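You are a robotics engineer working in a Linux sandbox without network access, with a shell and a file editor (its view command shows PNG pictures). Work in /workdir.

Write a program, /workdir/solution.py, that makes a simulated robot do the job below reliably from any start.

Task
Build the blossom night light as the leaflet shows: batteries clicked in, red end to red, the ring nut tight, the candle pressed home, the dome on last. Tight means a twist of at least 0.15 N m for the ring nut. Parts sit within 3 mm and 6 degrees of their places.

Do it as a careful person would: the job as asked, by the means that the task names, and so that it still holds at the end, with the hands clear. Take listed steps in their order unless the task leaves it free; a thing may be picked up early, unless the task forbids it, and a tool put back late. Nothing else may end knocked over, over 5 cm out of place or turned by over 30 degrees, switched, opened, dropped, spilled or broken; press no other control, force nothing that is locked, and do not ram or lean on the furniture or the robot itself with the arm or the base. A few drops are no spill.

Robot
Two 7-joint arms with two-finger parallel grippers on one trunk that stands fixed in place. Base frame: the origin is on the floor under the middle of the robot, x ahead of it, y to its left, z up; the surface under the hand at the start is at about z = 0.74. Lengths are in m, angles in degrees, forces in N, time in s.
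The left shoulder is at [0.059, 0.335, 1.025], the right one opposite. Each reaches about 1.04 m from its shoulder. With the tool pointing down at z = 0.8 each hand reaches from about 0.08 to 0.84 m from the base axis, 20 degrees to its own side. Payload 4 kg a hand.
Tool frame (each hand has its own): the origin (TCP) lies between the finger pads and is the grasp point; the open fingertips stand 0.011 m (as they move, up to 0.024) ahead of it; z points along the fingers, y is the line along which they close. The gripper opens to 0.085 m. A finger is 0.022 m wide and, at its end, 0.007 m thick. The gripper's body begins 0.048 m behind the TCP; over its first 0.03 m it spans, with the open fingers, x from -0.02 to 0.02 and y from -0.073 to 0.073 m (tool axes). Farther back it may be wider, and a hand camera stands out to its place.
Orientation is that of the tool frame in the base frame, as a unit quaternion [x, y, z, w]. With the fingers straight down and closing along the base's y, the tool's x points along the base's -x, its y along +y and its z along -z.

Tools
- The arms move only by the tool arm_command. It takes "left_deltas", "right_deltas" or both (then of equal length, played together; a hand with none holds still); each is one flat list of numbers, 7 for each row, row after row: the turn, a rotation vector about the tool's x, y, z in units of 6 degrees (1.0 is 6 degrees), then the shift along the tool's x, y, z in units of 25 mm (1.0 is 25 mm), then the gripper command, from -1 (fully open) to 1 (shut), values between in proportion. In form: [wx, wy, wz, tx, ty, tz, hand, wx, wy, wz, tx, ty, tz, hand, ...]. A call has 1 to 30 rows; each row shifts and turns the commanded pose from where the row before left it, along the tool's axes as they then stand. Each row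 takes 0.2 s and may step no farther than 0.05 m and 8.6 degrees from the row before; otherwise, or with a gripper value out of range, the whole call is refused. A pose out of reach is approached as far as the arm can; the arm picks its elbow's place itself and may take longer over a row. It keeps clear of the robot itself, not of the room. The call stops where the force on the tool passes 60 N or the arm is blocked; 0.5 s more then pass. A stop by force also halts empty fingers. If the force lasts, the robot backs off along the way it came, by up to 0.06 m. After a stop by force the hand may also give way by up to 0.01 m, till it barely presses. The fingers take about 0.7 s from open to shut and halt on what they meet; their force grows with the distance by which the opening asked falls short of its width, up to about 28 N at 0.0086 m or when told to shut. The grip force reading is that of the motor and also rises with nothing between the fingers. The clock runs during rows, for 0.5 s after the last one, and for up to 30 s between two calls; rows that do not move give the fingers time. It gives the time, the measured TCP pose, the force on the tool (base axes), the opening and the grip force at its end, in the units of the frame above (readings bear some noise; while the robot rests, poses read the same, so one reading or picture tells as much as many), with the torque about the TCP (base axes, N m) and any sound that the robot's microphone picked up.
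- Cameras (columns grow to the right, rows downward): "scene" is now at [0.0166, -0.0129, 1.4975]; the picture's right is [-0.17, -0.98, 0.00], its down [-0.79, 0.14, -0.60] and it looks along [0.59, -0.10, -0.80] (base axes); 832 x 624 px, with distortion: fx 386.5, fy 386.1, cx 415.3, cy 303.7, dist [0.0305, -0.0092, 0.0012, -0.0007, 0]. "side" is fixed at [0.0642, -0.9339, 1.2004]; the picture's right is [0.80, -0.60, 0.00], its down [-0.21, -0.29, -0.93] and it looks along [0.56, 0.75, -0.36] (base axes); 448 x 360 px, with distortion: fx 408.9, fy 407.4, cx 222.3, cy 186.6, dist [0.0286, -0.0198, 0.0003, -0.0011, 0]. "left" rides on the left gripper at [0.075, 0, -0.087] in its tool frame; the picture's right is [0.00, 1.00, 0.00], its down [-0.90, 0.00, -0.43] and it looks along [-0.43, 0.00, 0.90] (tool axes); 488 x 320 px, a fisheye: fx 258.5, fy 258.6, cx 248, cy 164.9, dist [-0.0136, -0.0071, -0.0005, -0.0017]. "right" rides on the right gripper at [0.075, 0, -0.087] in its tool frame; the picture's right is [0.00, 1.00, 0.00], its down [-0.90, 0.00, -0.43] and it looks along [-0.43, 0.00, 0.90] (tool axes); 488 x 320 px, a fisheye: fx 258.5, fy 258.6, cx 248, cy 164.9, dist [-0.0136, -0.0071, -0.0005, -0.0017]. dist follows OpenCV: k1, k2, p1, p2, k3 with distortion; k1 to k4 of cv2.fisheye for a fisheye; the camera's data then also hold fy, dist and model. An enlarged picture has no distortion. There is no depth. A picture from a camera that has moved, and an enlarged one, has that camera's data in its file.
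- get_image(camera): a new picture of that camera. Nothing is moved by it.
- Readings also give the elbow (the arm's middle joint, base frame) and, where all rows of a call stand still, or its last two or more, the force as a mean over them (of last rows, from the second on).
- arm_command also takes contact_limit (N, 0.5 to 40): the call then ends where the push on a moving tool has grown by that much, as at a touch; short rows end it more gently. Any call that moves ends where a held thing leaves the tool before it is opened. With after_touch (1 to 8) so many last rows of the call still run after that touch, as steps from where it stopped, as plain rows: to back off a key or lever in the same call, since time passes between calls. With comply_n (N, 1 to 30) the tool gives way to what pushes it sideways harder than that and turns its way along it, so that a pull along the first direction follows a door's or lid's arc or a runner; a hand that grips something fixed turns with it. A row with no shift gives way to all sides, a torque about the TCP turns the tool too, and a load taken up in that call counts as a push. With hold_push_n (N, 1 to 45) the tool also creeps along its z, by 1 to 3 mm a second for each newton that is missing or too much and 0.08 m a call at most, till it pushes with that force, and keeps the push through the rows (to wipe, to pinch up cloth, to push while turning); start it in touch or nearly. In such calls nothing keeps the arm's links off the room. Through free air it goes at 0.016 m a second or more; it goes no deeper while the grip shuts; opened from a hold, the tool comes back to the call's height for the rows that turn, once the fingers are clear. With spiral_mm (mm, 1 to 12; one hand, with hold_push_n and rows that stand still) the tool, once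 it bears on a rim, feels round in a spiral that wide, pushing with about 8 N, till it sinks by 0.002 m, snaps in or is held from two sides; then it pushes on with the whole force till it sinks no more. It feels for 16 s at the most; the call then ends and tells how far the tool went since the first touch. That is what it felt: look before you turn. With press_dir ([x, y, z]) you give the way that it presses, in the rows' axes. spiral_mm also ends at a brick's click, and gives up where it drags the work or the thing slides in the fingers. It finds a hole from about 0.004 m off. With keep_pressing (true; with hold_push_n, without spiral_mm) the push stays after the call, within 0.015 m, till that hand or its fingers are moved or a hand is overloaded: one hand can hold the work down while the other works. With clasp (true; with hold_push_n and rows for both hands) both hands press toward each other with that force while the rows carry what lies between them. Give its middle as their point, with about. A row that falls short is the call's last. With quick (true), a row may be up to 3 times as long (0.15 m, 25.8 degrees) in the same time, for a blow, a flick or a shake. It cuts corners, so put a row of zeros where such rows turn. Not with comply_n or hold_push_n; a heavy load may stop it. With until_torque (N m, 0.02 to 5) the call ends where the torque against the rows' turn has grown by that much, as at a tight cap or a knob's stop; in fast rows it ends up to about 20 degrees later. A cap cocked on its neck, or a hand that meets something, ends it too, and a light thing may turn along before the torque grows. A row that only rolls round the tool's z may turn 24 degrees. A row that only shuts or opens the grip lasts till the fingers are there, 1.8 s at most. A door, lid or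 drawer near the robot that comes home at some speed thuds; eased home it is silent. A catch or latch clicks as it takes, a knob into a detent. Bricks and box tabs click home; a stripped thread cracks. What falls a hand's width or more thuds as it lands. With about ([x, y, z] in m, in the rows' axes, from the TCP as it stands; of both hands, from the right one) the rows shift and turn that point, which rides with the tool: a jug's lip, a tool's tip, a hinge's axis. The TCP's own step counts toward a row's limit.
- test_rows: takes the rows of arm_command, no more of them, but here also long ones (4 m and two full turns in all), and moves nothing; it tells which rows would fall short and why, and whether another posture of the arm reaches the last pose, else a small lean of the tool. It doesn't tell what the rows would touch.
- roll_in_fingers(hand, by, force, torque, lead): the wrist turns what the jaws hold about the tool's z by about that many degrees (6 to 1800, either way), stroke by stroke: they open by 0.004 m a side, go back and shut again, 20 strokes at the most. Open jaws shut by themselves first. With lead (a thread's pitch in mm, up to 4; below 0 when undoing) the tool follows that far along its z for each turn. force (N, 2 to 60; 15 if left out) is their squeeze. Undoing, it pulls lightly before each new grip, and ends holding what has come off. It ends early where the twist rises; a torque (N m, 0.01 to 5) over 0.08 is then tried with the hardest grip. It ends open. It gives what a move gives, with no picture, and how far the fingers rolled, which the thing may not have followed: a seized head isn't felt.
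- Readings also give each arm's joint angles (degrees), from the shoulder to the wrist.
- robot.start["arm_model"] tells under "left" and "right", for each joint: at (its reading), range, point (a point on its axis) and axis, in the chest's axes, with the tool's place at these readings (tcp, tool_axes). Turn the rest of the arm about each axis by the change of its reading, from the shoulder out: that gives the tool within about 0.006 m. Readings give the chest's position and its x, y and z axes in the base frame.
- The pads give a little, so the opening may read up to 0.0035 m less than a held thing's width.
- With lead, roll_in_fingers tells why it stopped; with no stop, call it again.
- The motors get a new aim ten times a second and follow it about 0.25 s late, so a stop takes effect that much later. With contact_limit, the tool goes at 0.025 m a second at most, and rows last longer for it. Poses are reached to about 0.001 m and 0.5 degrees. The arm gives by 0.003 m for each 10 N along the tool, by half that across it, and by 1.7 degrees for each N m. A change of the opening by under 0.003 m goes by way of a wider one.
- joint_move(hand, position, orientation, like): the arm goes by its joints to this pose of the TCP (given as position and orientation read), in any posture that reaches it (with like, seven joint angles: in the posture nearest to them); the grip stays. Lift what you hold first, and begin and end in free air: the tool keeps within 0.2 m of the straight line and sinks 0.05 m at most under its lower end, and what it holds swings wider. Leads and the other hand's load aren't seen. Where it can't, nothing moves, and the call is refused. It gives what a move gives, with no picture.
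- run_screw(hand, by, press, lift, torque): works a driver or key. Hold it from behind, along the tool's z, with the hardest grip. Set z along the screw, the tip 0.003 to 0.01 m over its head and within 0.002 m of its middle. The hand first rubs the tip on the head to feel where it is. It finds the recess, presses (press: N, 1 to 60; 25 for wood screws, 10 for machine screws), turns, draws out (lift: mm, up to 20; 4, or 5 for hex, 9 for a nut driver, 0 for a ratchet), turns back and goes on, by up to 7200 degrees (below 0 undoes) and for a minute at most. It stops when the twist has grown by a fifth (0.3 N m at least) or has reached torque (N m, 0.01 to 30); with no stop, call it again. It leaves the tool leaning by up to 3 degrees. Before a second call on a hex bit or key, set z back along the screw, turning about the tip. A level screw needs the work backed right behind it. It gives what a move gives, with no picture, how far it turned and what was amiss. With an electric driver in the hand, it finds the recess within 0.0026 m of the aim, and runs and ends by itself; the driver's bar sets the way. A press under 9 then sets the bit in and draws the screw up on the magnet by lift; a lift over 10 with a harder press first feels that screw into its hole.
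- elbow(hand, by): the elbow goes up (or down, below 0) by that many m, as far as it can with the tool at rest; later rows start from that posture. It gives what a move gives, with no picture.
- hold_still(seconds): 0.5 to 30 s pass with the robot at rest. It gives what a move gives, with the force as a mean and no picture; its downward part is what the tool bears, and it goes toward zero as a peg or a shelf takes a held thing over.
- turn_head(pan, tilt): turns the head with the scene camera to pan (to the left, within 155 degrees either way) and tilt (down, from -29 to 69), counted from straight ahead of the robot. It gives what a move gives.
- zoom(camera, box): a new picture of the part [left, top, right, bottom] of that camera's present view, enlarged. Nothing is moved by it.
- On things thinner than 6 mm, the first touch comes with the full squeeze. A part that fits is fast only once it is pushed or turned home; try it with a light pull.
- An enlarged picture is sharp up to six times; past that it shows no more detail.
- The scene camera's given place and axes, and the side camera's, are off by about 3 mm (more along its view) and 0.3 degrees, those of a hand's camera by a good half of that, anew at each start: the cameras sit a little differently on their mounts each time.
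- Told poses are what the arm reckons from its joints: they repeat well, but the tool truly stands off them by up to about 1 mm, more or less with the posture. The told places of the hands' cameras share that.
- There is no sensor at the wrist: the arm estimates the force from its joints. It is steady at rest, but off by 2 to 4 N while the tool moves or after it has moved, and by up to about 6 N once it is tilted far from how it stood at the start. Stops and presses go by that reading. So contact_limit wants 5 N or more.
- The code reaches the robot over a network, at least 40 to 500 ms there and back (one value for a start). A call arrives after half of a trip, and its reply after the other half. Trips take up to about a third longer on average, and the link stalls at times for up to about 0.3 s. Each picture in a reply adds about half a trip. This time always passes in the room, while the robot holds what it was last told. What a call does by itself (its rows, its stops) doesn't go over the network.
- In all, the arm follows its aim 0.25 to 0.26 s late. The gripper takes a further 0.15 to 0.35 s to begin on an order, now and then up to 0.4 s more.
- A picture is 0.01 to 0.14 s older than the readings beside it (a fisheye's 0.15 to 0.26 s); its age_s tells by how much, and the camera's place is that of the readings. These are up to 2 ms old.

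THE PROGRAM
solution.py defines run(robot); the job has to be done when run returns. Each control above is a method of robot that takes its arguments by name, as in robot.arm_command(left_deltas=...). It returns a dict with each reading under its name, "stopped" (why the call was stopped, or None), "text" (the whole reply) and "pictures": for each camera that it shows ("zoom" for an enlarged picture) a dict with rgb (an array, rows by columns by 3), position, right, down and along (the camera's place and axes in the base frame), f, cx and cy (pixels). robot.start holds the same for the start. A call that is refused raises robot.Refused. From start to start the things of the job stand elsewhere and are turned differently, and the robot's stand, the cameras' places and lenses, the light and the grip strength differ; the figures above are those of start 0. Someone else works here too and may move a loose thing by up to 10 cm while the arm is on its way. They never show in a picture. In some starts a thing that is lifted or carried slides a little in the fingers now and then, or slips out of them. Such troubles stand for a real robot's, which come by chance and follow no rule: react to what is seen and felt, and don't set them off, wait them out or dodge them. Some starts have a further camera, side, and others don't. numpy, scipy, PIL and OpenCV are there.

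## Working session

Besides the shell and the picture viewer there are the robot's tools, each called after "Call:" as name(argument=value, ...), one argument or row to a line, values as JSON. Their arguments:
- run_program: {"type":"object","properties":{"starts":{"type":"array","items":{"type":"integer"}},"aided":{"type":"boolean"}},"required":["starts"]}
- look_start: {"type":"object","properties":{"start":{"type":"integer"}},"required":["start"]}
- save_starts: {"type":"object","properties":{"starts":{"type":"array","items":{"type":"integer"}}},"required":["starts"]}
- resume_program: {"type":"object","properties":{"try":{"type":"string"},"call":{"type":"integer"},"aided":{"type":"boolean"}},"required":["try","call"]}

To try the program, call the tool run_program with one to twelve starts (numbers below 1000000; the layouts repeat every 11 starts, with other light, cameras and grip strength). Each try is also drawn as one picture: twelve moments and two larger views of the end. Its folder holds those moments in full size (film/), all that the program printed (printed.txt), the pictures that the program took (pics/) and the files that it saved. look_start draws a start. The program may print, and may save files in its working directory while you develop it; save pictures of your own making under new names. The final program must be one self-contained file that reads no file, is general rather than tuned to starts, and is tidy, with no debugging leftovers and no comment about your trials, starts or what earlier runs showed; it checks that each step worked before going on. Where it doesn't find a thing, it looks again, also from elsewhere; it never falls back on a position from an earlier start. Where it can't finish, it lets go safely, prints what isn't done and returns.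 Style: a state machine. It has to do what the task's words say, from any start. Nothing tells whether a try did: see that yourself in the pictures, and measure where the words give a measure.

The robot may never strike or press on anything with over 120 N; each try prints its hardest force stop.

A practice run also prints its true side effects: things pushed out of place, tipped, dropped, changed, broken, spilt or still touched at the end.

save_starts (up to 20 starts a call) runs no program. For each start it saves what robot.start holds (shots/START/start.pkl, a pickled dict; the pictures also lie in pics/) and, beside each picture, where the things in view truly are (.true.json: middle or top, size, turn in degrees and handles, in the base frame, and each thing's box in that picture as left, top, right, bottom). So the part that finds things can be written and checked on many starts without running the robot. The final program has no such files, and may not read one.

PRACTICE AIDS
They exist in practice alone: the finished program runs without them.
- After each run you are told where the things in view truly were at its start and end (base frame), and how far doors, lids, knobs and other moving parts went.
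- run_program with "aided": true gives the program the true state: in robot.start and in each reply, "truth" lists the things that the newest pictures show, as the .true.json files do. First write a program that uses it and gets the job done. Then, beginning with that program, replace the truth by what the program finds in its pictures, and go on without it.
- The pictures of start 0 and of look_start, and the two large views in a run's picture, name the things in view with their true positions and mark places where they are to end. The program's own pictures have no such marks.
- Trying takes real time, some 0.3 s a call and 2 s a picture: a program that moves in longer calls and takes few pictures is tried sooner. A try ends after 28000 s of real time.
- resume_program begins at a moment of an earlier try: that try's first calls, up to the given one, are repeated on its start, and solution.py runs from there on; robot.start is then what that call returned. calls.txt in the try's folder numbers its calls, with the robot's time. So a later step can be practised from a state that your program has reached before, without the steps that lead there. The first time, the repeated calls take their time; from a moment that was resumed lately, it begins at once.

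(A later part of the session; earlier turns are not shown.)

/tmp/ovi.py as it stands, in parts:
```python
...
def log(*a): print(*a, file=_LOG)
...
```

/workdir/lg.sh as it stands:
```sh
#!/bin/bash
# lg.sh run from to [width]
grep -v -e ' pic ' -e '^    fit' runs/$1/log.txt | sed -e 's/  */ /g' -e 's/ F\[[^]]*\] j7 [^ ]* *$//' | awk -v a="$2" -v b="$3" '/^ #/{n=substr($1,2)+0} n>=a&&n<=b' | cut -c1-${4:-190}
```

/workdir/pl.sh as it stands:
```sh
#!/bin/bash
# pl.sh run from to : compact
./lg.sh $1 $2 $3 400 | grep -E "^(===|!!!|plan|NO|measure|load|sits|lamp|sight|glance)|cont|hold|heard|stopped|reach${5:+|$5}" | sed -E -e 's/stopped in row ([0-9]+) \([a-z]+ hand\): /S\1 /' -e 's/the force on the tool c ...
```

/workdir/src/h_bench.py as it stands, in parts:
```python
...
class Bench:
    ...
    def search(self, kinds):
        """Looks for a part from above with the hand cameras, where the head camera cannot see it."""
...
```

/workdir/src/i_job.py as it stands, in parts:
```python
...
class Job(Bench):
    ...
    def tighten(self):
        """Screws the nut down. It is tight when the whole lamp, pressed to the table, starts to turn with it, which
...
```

View /workdir/v/a.png

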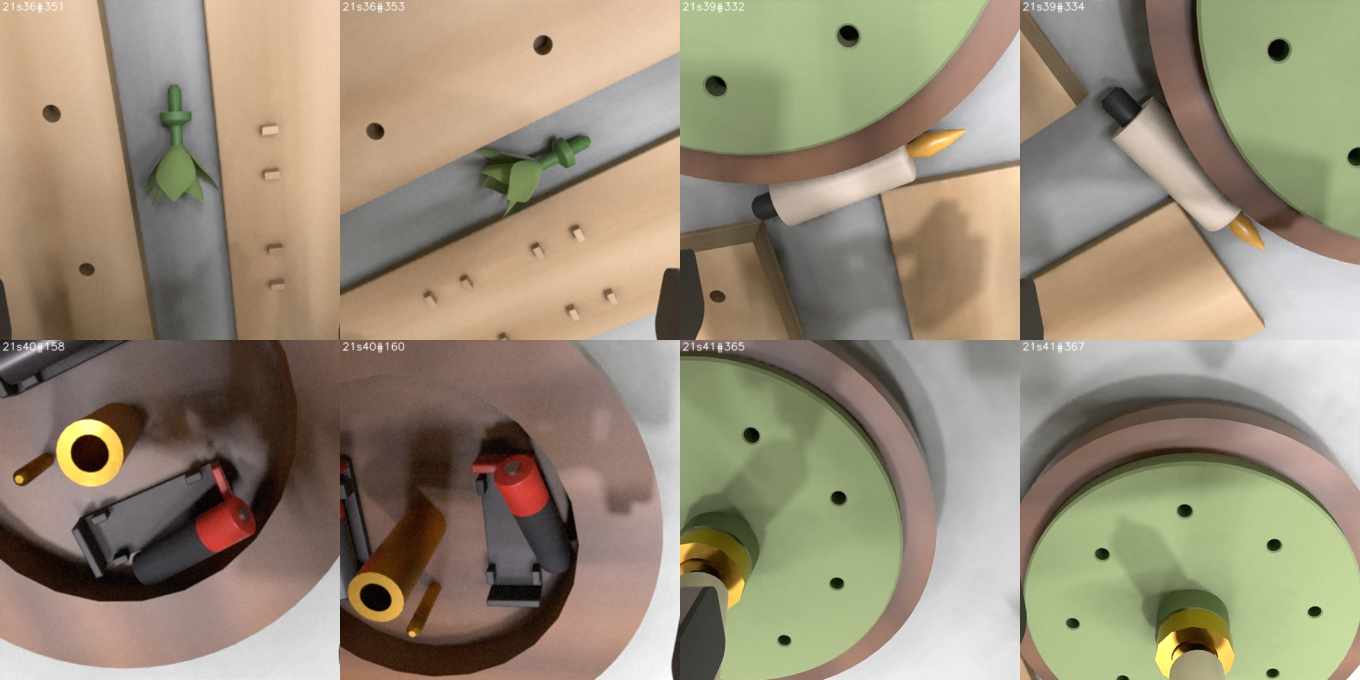

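```bash
cd /workdir; ./pl.sh 021_start40 49 150 150 | grep -v '^lamp\|^===' | head -32; ./pl.sh 021_start39 263 272 150 | grep -v '^lamp\|^==='; grep '^survey' runs/021_start36/log.txt | tail -1;  sed -n 1,30p src/b_shapes.py
```

```text
measure 0s battery [851.7 67.5 747.2] y67.9 t90.0 h68 ERR [-0.3 1.5 0.2] true y-22 t0
plan battery [852 68 747] t90 left c17.7 w14 take f113 l40 -> room f-180 l40 1s
 #55 106s l2 [846.5 80.0 766.7] f113 l40 op54.4 F[0 -2 1] cont8 
load t90.1 ERR [-2.9 7.6 0.2] t0 in [2.4 -0.0 24.1] [43.9 0.0] TRUEin [-3.7 -0.3 29.5]
load t90.0 ERR [-8.0 -0.3 0.3] t0 in [2.4 -0.0 24.1] [43.9 0.0] TRUEin [-3.6 0.3 29.5]
 #62 122s l2 [375.4 -79.4 775.2] f180 l40 op13.9 F[-2 -2 2] cont10 
 #63 123s l3 [375.7 -80.6 767.2] f-180 l40 op13.9 F[0 -1 3] cont6 
plan battery [389 -81 747] t90 right c3.1 w14 take f-180 l0 -> lamp ('battery', 1) f-3 l12 0s
measure 0s battery [397.7 -80.1 747.2] y-177.8 t90.0 h-178 ERR [0.7 0.9 0.2] true y89 t0
plan battery [398 -80 747] t90 right c3.4 w14 take f-178 l0 -> lamp ('battery', 1) f-3 l12 0s
 #73 149s r2 [397.4 -79.8 767.5] f-178 l0 op28.1 F[-0 0 -1] cont8 
!!! Hitch('the fingers did not close on the battery')
plan battery [338 -123 747] t90 right c2.7 w14 take f101 l0 -> lamp ('battery', 1) f-3 l12 0s
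measure 0s battery [339.3 -122.7 747.2] y103.3 t90.0 h103 ERR [1.3 0.3 0.2] true y-168 t161
plan battery [339 -123 747] t90 right c2.8 w14 take f103 l0 -> lamp ('battery', 1) f-3 l12 0s
 #89 179s r2 [338.6 -122.8 767.8] f103 l0 op28.4 F[-1 -0 -1] cont8 
load t90.2 ERR [-0.4 -0.9 0.2] t159 in [0.0 0.0 20.7] [57.3 0.0] TRUEin [0.7 0.6 20.9]
!!! Hitch('the battery left the fingers')
plan battery [581 -225 761] t90 right c24.9 w14 take f-10 l9 -> room f90 l0 0s
measure 0s battery [582.3 -234.5 767.2] y27.2 t74.2 h5 ERR [-0.7 1.5 1.2] true y-51 t57
plan battery [582 -234 767] t74 right c36.6 w50 take f95 l40 -> room f100 l12 0s
 #107 217s r2 [581.5 -223.1 787.0] f95 l40 op62.1 F[-1 -1 -0] cont8 S2 touch
!!! Hitch('the hand met something on its way down to the battery')
plan battery [581 -225 761] t90 right c4.1 w14 take f-7 l9 -> room f90 l0 0s
measure 0s battery [581.8 -234.0 765.9] y30.5 t74.1 h6 ERR [-1.2 1.0 -0.1] true y-58 t48
plan battery [582 -234 766] t74 right c46.3 w50 take f-84 l56 -> room f13 l9 0s
 #121 245s r2 [580.8 -221.1 783.6] f-83 l56 op62.1 F[-0 -1 -2] cont8 S2 touch
!!! Hitch('the hand met something on its way down to the battery')
plan battery [581 -226 761] t90 right c25.4 w14 take f-5 l9 -> room f90 l0 0s
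measure 0s battery [582.5 -234.5 765.1] y-20.7 t71.1 h9 ERR [-0.5 0.5 -0.9] true y-58 t48
NO PLAN battery [582.5 -234.5 765.1] 0s
NO PLAN battery [582.5 -234.5 765.1] 0s
measure 1s candle [586.1 25.9 750.5] y-94.8 t90.0 h-95 ERR [-10.9 4.9 -16.5] true y57 t68
plan candle [590 68 750] t90 left c27.2 w21 take f-96 l12 -> room f-0 l8 1s
 #269 448s l2 [591.1 12.8 787.5] f-96 l12 op28.3 F[1 -1 2] cont8 S2 touch
!!! Hitch('the hand met something on its way down to the candle')
NO PLAN candle [641.8 15.8 750.5] 4s
survey 4s boards {'rack': ('[695.1 29.4 740.0]', 88.8), 'rest': ('[565.8 45.8 740.0]', 90.0), 'leaflet': ('[821.9 -197.9 740.0]', -0.2)} 
# ------------------------------------------------------------------------------------------------------ shapes
# Each thing is drawn as coloured convex pieces in its own frame: the origin under its foot and z along its axis.
# A battery's z runs from its middle to its red end. The base's y points at its red plates.

RIM_TOP = 30 * MM
POST_TOP = 64 * MM
DECK_TOP = 10 * MM
RACK_TOP = 18 * MM
REST_TOP = 6 * MM
PICK_DEPTH = 10 * MM
SOCKET_FLOOR = 8 * MM
DOME_RIM = 80 * MM
KEY = vec(0, -30, 0) * MM
SWITCH = vec(0, -88, 0) * MM
HOLDERS = [vec(x, 0, 21) * MM for x in (-36, 36)]
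LEAF_HOLES = [toward(a) * 54 * MM + Z * DECK_TOP for a in (0, 90, 180, 270)]
BLOSSOM_HOLES = [toward(a) * 50.5 * MM + Z * DECK_TOP for a in (45, 135, 225, 315)]
DECK_HOLES = LEAF_HOLES + BLOSSOM_HOLES
DECK_PATTERN = ['leaf'] * 4 + ['pink', 'yellow', 'pink', 'yellow']
RACK_HOLES = [vec(x, y, 0) * MM + Z * RACK_TOP for x in (-96, -32, 32, 96) for y in (-34, 34)]
HOLES = {'deck': np.array(DECK_HOLES), 'rack': np.array(RACK_HOLES)}


def lathe(*profile, at=(0, 0), sides=20):
    """Points of a round body from (height, radius) pairs in mm."""
    ring = [toward(a) for a in np.arange(sides) * 360 / sides]
    return np.array([d * r + vec(*at, h) for h, r in profile for d in ring]) * MM


def block(xs, ys, zs):
```

```bash
cd /workdir; cat src/d_find.py | sed -n 1,250p
```

```text
# ---------------------------------------------------------------------------------------------- finding things

@dataclass(eq=False)
class Thing:
    kind: str
    pose: Pose
    score: float = 1.0
    measured: bool = False

    @property
    def lying(self):
        return self.pose.tilt > 30

    @property
    def inverted(self):
        return self.pose.tilt > 140

    @property
    def middle(self):
        return self.pose(Z * MARKS[self.kind].height) if self.kind in MARKS else self.pose.p

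    @property
    def lowest(self):
        return np.vstack(pieces_of(self.kind, self.pose))[:, 2].min()


@dataclass
class Mark:
    """The patch of colour that gives a loose part away, and how the part lies when it is on its side."""
    colour: str
    least: float
    height: float
    lean: float = 0.0


MARKS = {
    'pink': Mark('pink', 150, 46 * MM, 70), 'yellow': Mark('gold', 150, 46 * MM, 70),
    'nut': Mark('brass', 150, 6 * MM), 'battery': Mark('red', 50, 17 * MM, 90),
    'leaf': Mark('green', 150, 28 * MM, 74), 'candle': Mark('flame', 25, 72 * MM, 90),
}
WANTED = {'pink': 2, 'yellow': 2, 'nut': 1, 'battery': 2, 'leaf': 4, 'candle': 1}


def support_height(point, fixtures):
    """Height of the surface under a point."""
    for kind, half, top in (('rack', (118, 56), RACK_TOP), ('rest', (115, 37.5), REST_TOP)):
        if kind in fixtures and np.all(np.abs(fixtures[kind].inverse()(point)[:2]) < vec(*half) * MM):
            return TABLE + top
    if 'deck' in fixtures and norm(flat(point - fixtures['deck'].p)) < 75 * MM:
        return fixtures['deck'].p[2] + DECK_TOP
    if 'base' in fixtures and norm(flat(point - fixtures['base'].p)) < 90 * MM:
        return TABLE + (RIM_TOP if norm(flat(point - fixtures['base'].p)) > 61 * MM else 14 * MM)
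    return TABLE


def guesses(kind, view, pixel, fixtures):
    """Poses in which a loose part would show its mark at a pixel."""
    mark = MARKS[kind]
    points = np.vstack([points for _, points in SHAPES[kind]])
    spins = (0, 30, 60, 90) if kind == 'leaf' else (0,)
    rotations = [] if kind == 'battery' else [turn(Z, spin) for spin in spins]
    if mark.lean:
        rotations += [turn(Z, a) @ turn(Y, mark.lean) @ turn(Z, spin) for a in range(0, 360, 20) for spin in spins[::2]]
    if kind in PICKS:
        rotations += [turn(Y, 180) @ turn(Z, spin) for spin in spins]
    floors = {support_height(view.at_height(pixel, TABLE + h * MM), fixtures) for h in range(0, 100, 8)}
    for rotation, floor in itertools.product(rotations, floors):
        height = floor - (points @ rotation.T)[:, 2].min()
        if rotation[2, 2] > 0.99 and kind == 'candle':
            height = TABLE + SOCKET_FLOOR
        elif rotation[2, 2] > 0.99 and kind in PICKS and floor >= TABLE + RACK_TOP:
            height -= PICK_DEPTH
        centre = rotation @ Z * mark.height
        place = view.at_height(pixel, height + centre[2]) - centre
        if len(floors) == 1 or any(support_height(place + d * 8 * MM, fixtures) == floor for d in (X, -X, Y, -Y)):
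            yield Pose(place, rotation)


def resting_freedoms(kind, pose):
    if 30 < pose.tilt < 140:
        return sliding(yaw=30) + (turns(pose.axis * 60) if kind == 'leaf' else [])
    return sliding(yaw=60 if kind == 'leaf' else 0)


def identify(kind, views, overhead, pixel, fixtures, others=()):
    """The best reading of the patch of colour at a pixel of an overhead map as a part of this kind."""
    poses = list(guesses(kind, overhead, pixel, fixtures))
    if not poses:
        return Thing(kind, Pose(np.zeros(3)), 0)
    wide = [Match(kind, view, poses[0], margin=45 * MM, behind=others) for view in views]
    poses.sort(key=lambda pose: -sum(match.score(pose) for match in wide))
    found = []
    for pose in [pose for stance in range(3) for pose in [p for p in poses if round(p.tilt / 90) == stance][:2]]:
        matches = [Match(kind, view, pose, pixels=64, behind=others) for view in views]
        pivot = pose(Z * MARKS[kind].height)
        found.append(Thing(kind, *fit(matches, pose, resting_freedoms(kind, pose), pivot, (3, 2, 1, 1))))
        if found[-1].score > 0.8:
            break
    return max(found, key=lambda thing: thing.score - 0.05 * thing.lying)


def lacks_stem(thing, view):
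    """Whether a reading is that of a fallen pick whose stem does not show where it would have to."""
    return thing.kind in PICKS and thing.lying and Match(stem(25), view, thing.pose).score(thing.pose) < 0.1


def find_loose(view, fixtures, table, known, missing):
    """The loose parts of the missing kinds in an overhead map, besides the known things."""
    found = []
    skip = view.outline([piece for thing in known for piece in pieces_of(thing.kind, thing.pose)], 3) | ~table
    for alike in (('pink',), ('candle',), ('yellow', 'nut'), ('battery',), ('leaf',)):
        mark, kinds = MARKS[alike[0]], [kind for kind in alike if kind in missing]
        for _ in range(2 if kinds else 0):
            fresh = []
            for pixel in view.blobs(mark.colour, mark.least, 6000, skip):
                readings = [identify(kind, [view], view, pixel, fixtures) for kind in kinds]
                thing = max(readings, key=lambda t: t.score - 0.25 * lacks_stem(t, view))
                if thing.score > 0.42 and is_free_standing(thing, fixtures) and all(
                        norm(thing.middle - other.middle) > 12 * MM for other in found + fresh):
                    fresh.append(thing)
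            found += fresh
            skip |= view.outline([piece for thing in fresh for piece in pieces_of(thing.kind, thing.pose)], 3)
            if not fresh:
                break
    return sorted(found, key=lambda thing: -thing.score)


def measure_loose(thing, views, fixtures, built):
    """A part's pose from close views of where it was last seen, and how well it fits them."""
    mark = MARKS[thing.kind]
    overhead = views[-1].overhead(thing.middle, (0.06, 0.06), 0.4 * MM)
    skip = overhead.outline([piece for other in built for piece in hull_of(other.kind, other.pose, mark.colour)])
    pixels = sorted(overhead.blobs(mark.colour, mark.least, 9000, skip),
                    key=lambda pixel: norm(pixel - np.array(overhead.size) / 2))
    found = [identify(thing.kind, views, overhead, pixel, fixtures, built) for pixel in pixels[:3]]
    found = [t for t in found if t.score > 0.4 and is_free_standing(t, fixtures)]
    if not found:
        return thing.pose, 0
    best = max(found, key=lambda t: t.score - 6 * norm(t.middle - thing.middle))
    matches = [Match(best.kind, view, best.pose, 8 * MM, 128, behind=built) for view in views]
    freedoms = resting_freedoms(best.kind, best.pose)
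    if best.kind in PICKS and not best.lying:
        freedoms += turns(X * 3, Y * 3)
    resting = fit(matches, best.pose, freedoms, best.middle, (3, 2, 1, 1, 1))
    freedoms += shifts(Z * 5 * MM) + turns(X * 8, Y * 8)
    propped = fit(matches, resting[0], freedoms, best.middle, (3, 2, 1, 1, 1))
    gain = propped[1] - resting[1] - (0.03 if best.lying and best.kind in PICKS else 0.1)
    return propped if gain > 0 and Thing(best.kind, propped[0]).lowest > TABLE - 4 * MM else resting


def settled(thing):
    """A part as it comes to rest when it is let go: a pick's stem sinks to the table."""
    excess = thing.pose.tilt - MARKS[thing.kind].lean if thing.kind in PICKS and thing.lying else 0
    return Thing(thing.kind, thing.pose.turned(turn(cross(thing.pose.axis, Z), excess), thing.middle))


def is_free_standing(thing, fixtures):
    """False for what is only printed on the leaflet or is a fitting of the base."""
    if 'leaflet' in fixtures:
        x, y, _ = fixtures['leaflet'].inverse()(thing.pose.p)
        if x > 8 * MM and abs(y) < 210 * MM:
            return False
    return True


def table_grid(step):
    """Points on the part of the table where things can be."""
    return vec(*itertools.product(np.arange(0.3, 0.85, step), np.arange(-0.5, 0.46, step), [TABLE]))


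def table_area(view):
    """The pixels of an overhead map that show the table and what stands on it."""
    grey = cv2.morphologyEx((view.mask('grey') > 0.5).astype(np.uint8), cv2.MORPH_OPEN, np.ones((9, 9)))
    contours, _ = cv2.findContours(grey, cv2.RETR_EXTERNAL, cv2.CHAIN_APPROX_SIMPLE)
    area = np.zeros_like(grey)
    cv2.fillConvexPoly(area, cv2.convexHull(max(contours, key=cv2.contourArea)), 1)
    return area > 0


def find_leaflet(view, table):
    paper = cv2.morphologyEx((blur(view.mask('paper'), 2) > 0.6).astype(np.uint8) * table, cv2.MORPH_OPEN,
                             np.ones((13, 13)))
    contours, _ = cv2.findContours(paper, cv2.RETR_EXTERNAL, cv2.CHAIN_APPROX_NONE)
    if not contours or cv2.contourArea(cv2.convexHull(max(contours, key=cv2.contourArea))) < 20000:
        return None
    edge = np.array([view.at_height(pixel, TABLE) for pixel in max(contours, key=cv2.contourArea)[::5, 0]])
    front = edge[edge[:, 0] < edge[:, 0].min() + 50 * MM]
    pose = upright(vec(np.median(front[:, 0]), (front[:, 1].min() + front[:, 1].max()) / 2, TABLE))
    return fit([Match('leaflet', view, pose, pixels=200)], pose, sliding(50 * MM, 20))[0]


def find_boards(view, table):
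    boards = {}
    for pixel in view.blobs('pine', 8000, 60000, ~table):
        _, labels = cv2.connectedComponents((view.mask('pine') > 0.5).astype(np.uint8))
        rows, columns = np.nonzero(labels)
        label = labels[rows, columns][np.argmin(np.hypot(columns - pixel[0], rows - pixel[1]))]
        corners = cv2.boxPoints(cv2.minAreaRect(np.argwhere(labels == label)[:, ::-1].astype(np.float32)))
        corners = np.array([view.at_height(corner, TABLE + REST_TOP) for corner in corners])
        short, long = sorted((corners[1] - corners[0], corners[2] - corners[1]), key=norm)
        kind = 'rack' if norm(short) > 100 * MM else 'rest'
        pose = upright(level(corners.mean(0), TABLE), wrap(heading(long) - 90, 180) + 90)
        pose, score = fit([Match(kind, view, pose, 20 * MM, 128)], pose, sliding(yaw=10))
        if score > 0.6:
            boards.setdefault(kind, pose)
    return boards


def find_ring(view, colour, table, inner, outer, height):
    """The middle of the place in an overhead map where a colour best covers a level ring."""
    scale = view.focal / (view.pose.p[2] - height)
    offsets = np.arange(-int(outer * scale), int(outer * scale) + 1)
    radius = np.hypot(offsets, offsets[:, None]) / scale
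    cover = cv2.filter2D(view.mask(colour) * table, -1, ((radius > inner) & (radius < outer)).astype(np.float32))
    return view.at_height(cv2.minMaxLoc(cover)[3], height)


def find_deck(view, table):
    middle = find_ring(view, 'lime', table, 20 * MM, 75 * MM, TABLE + DECK_TOP)
    return locate('deck', [view], upright(level(middle, TABLE)), 180)[0]


def propped_on(base, deck, eye):
    """The deck's pose as read from an eye, raised along that sight as far as it overlaps the base."""
    for height in np.arange(0, 0.06, 0.005):
        pose = deck + (eye - deck.p) * height / (eye[2] - TABLE)
        if height >= 0.4 * (0.16 - norm(flat(pose.p - base.p))):
            break
    return pose


def locate(kind, views, pose, spread, hidden=(), propped=False):
    """The pose of the base, the lamp, the deck or the rack near a given one, or None, and how well its small marks
    show. Its outline tells where it is, and the marks tell its yaw within a spread. Unless propped, it lies level."""
    freedoms = sliding() + (shifts(Z * 20 * MM) + turns(X * 10, Y * 10)) * propped
    for _ in range(1 + 2 * propped):
        outlines = [Match(kind, view, pose, 30 * MM, 160, hidden) for view in views]
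        pose, score = fit(outlines, pose, freedoms + turns(Z * 10) * (kind == 'rack'), sigmas=(8, 8, 5, 3, 2, 1))
    if score < 0.65:
        return None, 0
    marks = [Match(kind + ' marks', view, pose, 15 * MM, 200, hidden) for view in views]
    starts = [pose.turned(turn(pose.axis, a)) for a in np.arange(-spread, spread + 1, 5)]
    pose = min(starts, key=lambda start: sum(norm(match.misfit(start, 3)) for match in marks))
    pose, _ = fit(marks + outlines * (kind != 'rack'), pose, freedoms + turns(pose.axis * 20), sigmas=(5, 3, 2, 1, 1))
    return pose, max(match.score(pose) for match in marks)


def measure_deck(views, pose, hidden):
    """The pose of the loose deck from close views, whether it lies on the table or on other things, and its score."""
    resting = locate('deck', views, upright(level(pose.p, TABLE)), 180, hidden)
```

```bash
cd /workdir; cat t_tight.py; OMP_NUM_THREADS=1 python3 t_tight.py '021_start3[458]' | cut -c1-900; cat src/a_geom.py | sed -n 1,115p
```

```text
import re,glob,sys
for f in sorted(glob.glob('runs/'+sys.argv[1]+'/log.txt')):
    t=open(f).read()
    m=re.search(r'=== fit_nut(?!.*=== fit_nut)(.*?)=== tighten(.*?)=== fit_candle',t,re.S)
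    if not m: continue
    sp=[re.sub(r'.*?F(\[[^]]*\]).*spir3 ?(.{0,30}).*',r'\1\2',l)[:12] for l in m[1].split('\n') if 'spir' in l]
    ld=[l for l in m[1].split('\n') if l.startswith('load')][-1]
    tot=0;out=[];prev=None
    for l in m[2].split('\n'):
        q=re.match(r'  #\d+ \d+s [lr](\d+) \[(\S+) (\S+) (\S+)\] f(\S+) l\d+ op(\S+)',l)
        if q:
            fh=float(q[5]); 
            if float(q[6])<34 and prev is not None: tot+=round((prev-fh)%360) if abs((prev-fh+180)%360-180)>3 else 0
            prev=fh; p=(float(q[2]),float(q[3]))
        q=re.match(r'lamp \ds base \[(\S+) (\S+) \S+ y(\S+)',l)
        if q and prev is not None: out.append('%d:%.0f(%.1f)'%(tot,float(q[3]),((float(q[1])-p[0])**2+(float(q[2])-p[1])**2)**.5))
    print(f[5:-8],sp,ld[ld.index(' in ['):],tot,*out[:1],*out[-3:])
021_start34 ['[0 0 4]stopp']  in [-0.1 0.1 21.9] [0.7 -0.0] TRUEin [-0.5 0.6 20.3] 1710 300:-89(0.4) 1680:-89(1.3) 1695:-91(1.0) 1710:-100(0.9)
021_start35 ['[1 0 3]stopp']  in [0.1 -0.2 20.3] [0.9 0.0] TRUEin [-0.3 0.1 21.1] 1126 300:-92(1.6) 1096:-94(1.7) 1111:-99(1.5) 1126:-103(0.8)
021_start38 ['[-6 -5 10]']  in [-1.1 1.4 21.0] [0.5 -0.0] TRUEin [-1.0 0.3 20.8] 300 300:-110(4.9) 300:-110(4.9)
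"""Builds the blossom night light with a two-armed robot.

The head camera finds the parts, the hand cameras measure each one before it is gripped, while it is held and after
it is let go, and a small planner picks the hand, the grip and, where needed, a stop on the way. Lengths are in
metres and angles in degrees, in the robot's base frame, unless a name says otherwise.
"""
import contextlib
import enum
import functools
import itertools
from dataclasses import dataclass, field

import cv2
import numpy as np
from scipy import ndimage, optimize
from scipy.spatial.transform import Rotation

# ---------------------------------------------------------------------------------------------------- geometry

MM = 0.001
TABLE = 0.74
X, Y, Z = np.eye(3)


def vec(*values):
    return np.array(values, float)


def norm(v):
    return float(np.dot(v, v)) ** 0.5


def cross(a, b):
    return vec(a[1] * b[2] - a[2] * b[1], a[2] * b[0] - a[0] * b[2], a[0] * b[1] - a[1] * b[0])


def unit(v):
    return np.asarray(v, float) / max(norm(v), 1e-12)


def flat(v):
    return vec(v[0], v[1], 0)


def level(v, height):
    return vec(v[0], v[1], height)


def wrap(angle, period=360):
    return (angle + period / 2) % period - period / 2


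def heading(v):
    return float(np.degrees(np.arctan2(v[1], v[0])))


def toward(angle):
    return vec(np.cos(np.radians(angle)), np.sin(np.radians(angle)), 0)


def between(a, b):
    return float(np.degrees(np.arctan2(norm(cross(a, b)), np.dot(a, b))))


def turn(axis, angle):
    return cv2.Rodrigues(unit(axis) * np.radians(angle))[0]


def swing(a, b):
    """The least rotation that takes direction a to direction b."""
    axis = cross(a, b)
    return turn(axis if norm(axis) > 1e-9 else X, between(a, b))


@dataclass
class Pose:
    p: np.ndarray
    R: np.ndarray = field(default_factory=lambda: np.eye(3))

    def __matmul__(self, other):
        return Pose(self.p + self.R @ other.p, self.R @ other.R)

    def __call__(self, points):
        return np.asarray(points, float) @ self.R.T + self.p

    def __add__(self, shift):
        return Pose(self.p + shift, self.R)

    def inverse(self):
        return Pose(-self.R.T @ self.p, self.R.T)

    def turned(self, rotation, pivot=None):
        pivot = self.p if pivot is None else pivot
        return Pose(pivot + rotation @ (self.p - pivot), rotation @ self.R)

    def is_near(self, other, distance, angle):
        return norm(self.p - other.p) < distance and max(map(between, self.R.T, other.R.T)) < angle

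    @property
    def axis(self):
        return self.R[:, 2]

    @property
    def yaw(self):
        return heading(self.R[:, 0])

    @property
    def tilt(self):
        return between(self.axis, Z)


def upright(position, yaw=0.0):
    return Pose(np.asarray(position, float), turn(Z, yaw))
```

```bash
cd /workdir; cat > /tmp/a.py <<'E'
import re,sys
for r in ('021_start34','021_start35','021_start33','021_start42'):
    t=open(f'/workdir/runs/{r}/log.txt').read()
    m=re.search(r'=== tighten(.*?)=== fit_candle',t,re.S)[1]
    o=[]
    for l in m.split('\n'):
        q=re.match(r'  #\d+ \d+s [lr](\d+) \[(\S+) (\S+) (\S+)\] f(\S+) l\d+ op(\S+)',l)
        if q: o.append(q[6] if float(q[6])<40 else '|')
    print(r,' '.join(o))
E
python3 /tmp/a.py
```

```text
021_start34 | | 33.3 33.3 32.5 | | | 30.8 30.8 30.8 | | | 30.8 30.8 30.8 30.8 30.8 30.8 30.8 30.8 30.8 30.8 30.8 30.8 30.8 30.8 30.8 | | | 30.8 30.8 30.8 30.8 30.8 30.8 30.8 30.8 30.8 30.8 30.8 30.8 30.8 30.8 30.8 30.8 30.8 30.8 30.8 30.8 30.8 30.8 | | | 30.8 30.8 30.8 30.8 30.8 30.8 30.8 30.8 30.8 30.8 30.8 30.8 30.8 30.8 30.8 30.8 30.8 30.8 30.8 30.8 30.8 30.8 | | | 30.8 30.8 30.8 30.8 30.8 30.8 30.8 30.8 30.8 30.8 30.8 30.8 30.8 30.8 30.8 31.2 | |
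021_start35 | | 31.2 31.2 30.8 | | | 30.8 30.8 30.8 | | | 30.8 30.8 30.8 30.8 30.8 30.8 30.8 30.8 30.8 30.8 30.8 30.8 30.8 30.8 30.8 | | | 30.8 30.8 30.8 30.8 30.8 30.8 30.8 30.8 30.8 30.8 30.8 30.8 30.8 30.8 30.8 31.2 31.9 | |
021_start33 | | 32.0 32.0 32.0 | | | 32.0 32.0 32.0 | | | 32.0 32.0 32.0 32.0 32.0 32.0 32.0 32.0 32.0 32.0 32.0 32.0 32.0 32.0 32.0 | | | 32.0 32.0 32.0 32.0 32.0 32.0 32.0 32.0 32.0 32.0 32.0 32.0 32.0 32.0 31.7 30.8 31.1 | |
021_start42 | | 31.7 31.7 31.7 | | | 31.7 31.7 31.2 | | | 31.2 31.2 31.2 30.8 30.8 30.8 30.8 30.8 30.8 30.8 30.8 30.8 30.8 30.8 30.8 | | | 30.8 30.8 30.8 30.8 30.8 30.8 30.8 30.8 30.8 30.8 30.8 30.8 30.8 30.8 31.7 31.7 31.7 31.7 31.2 | |
```

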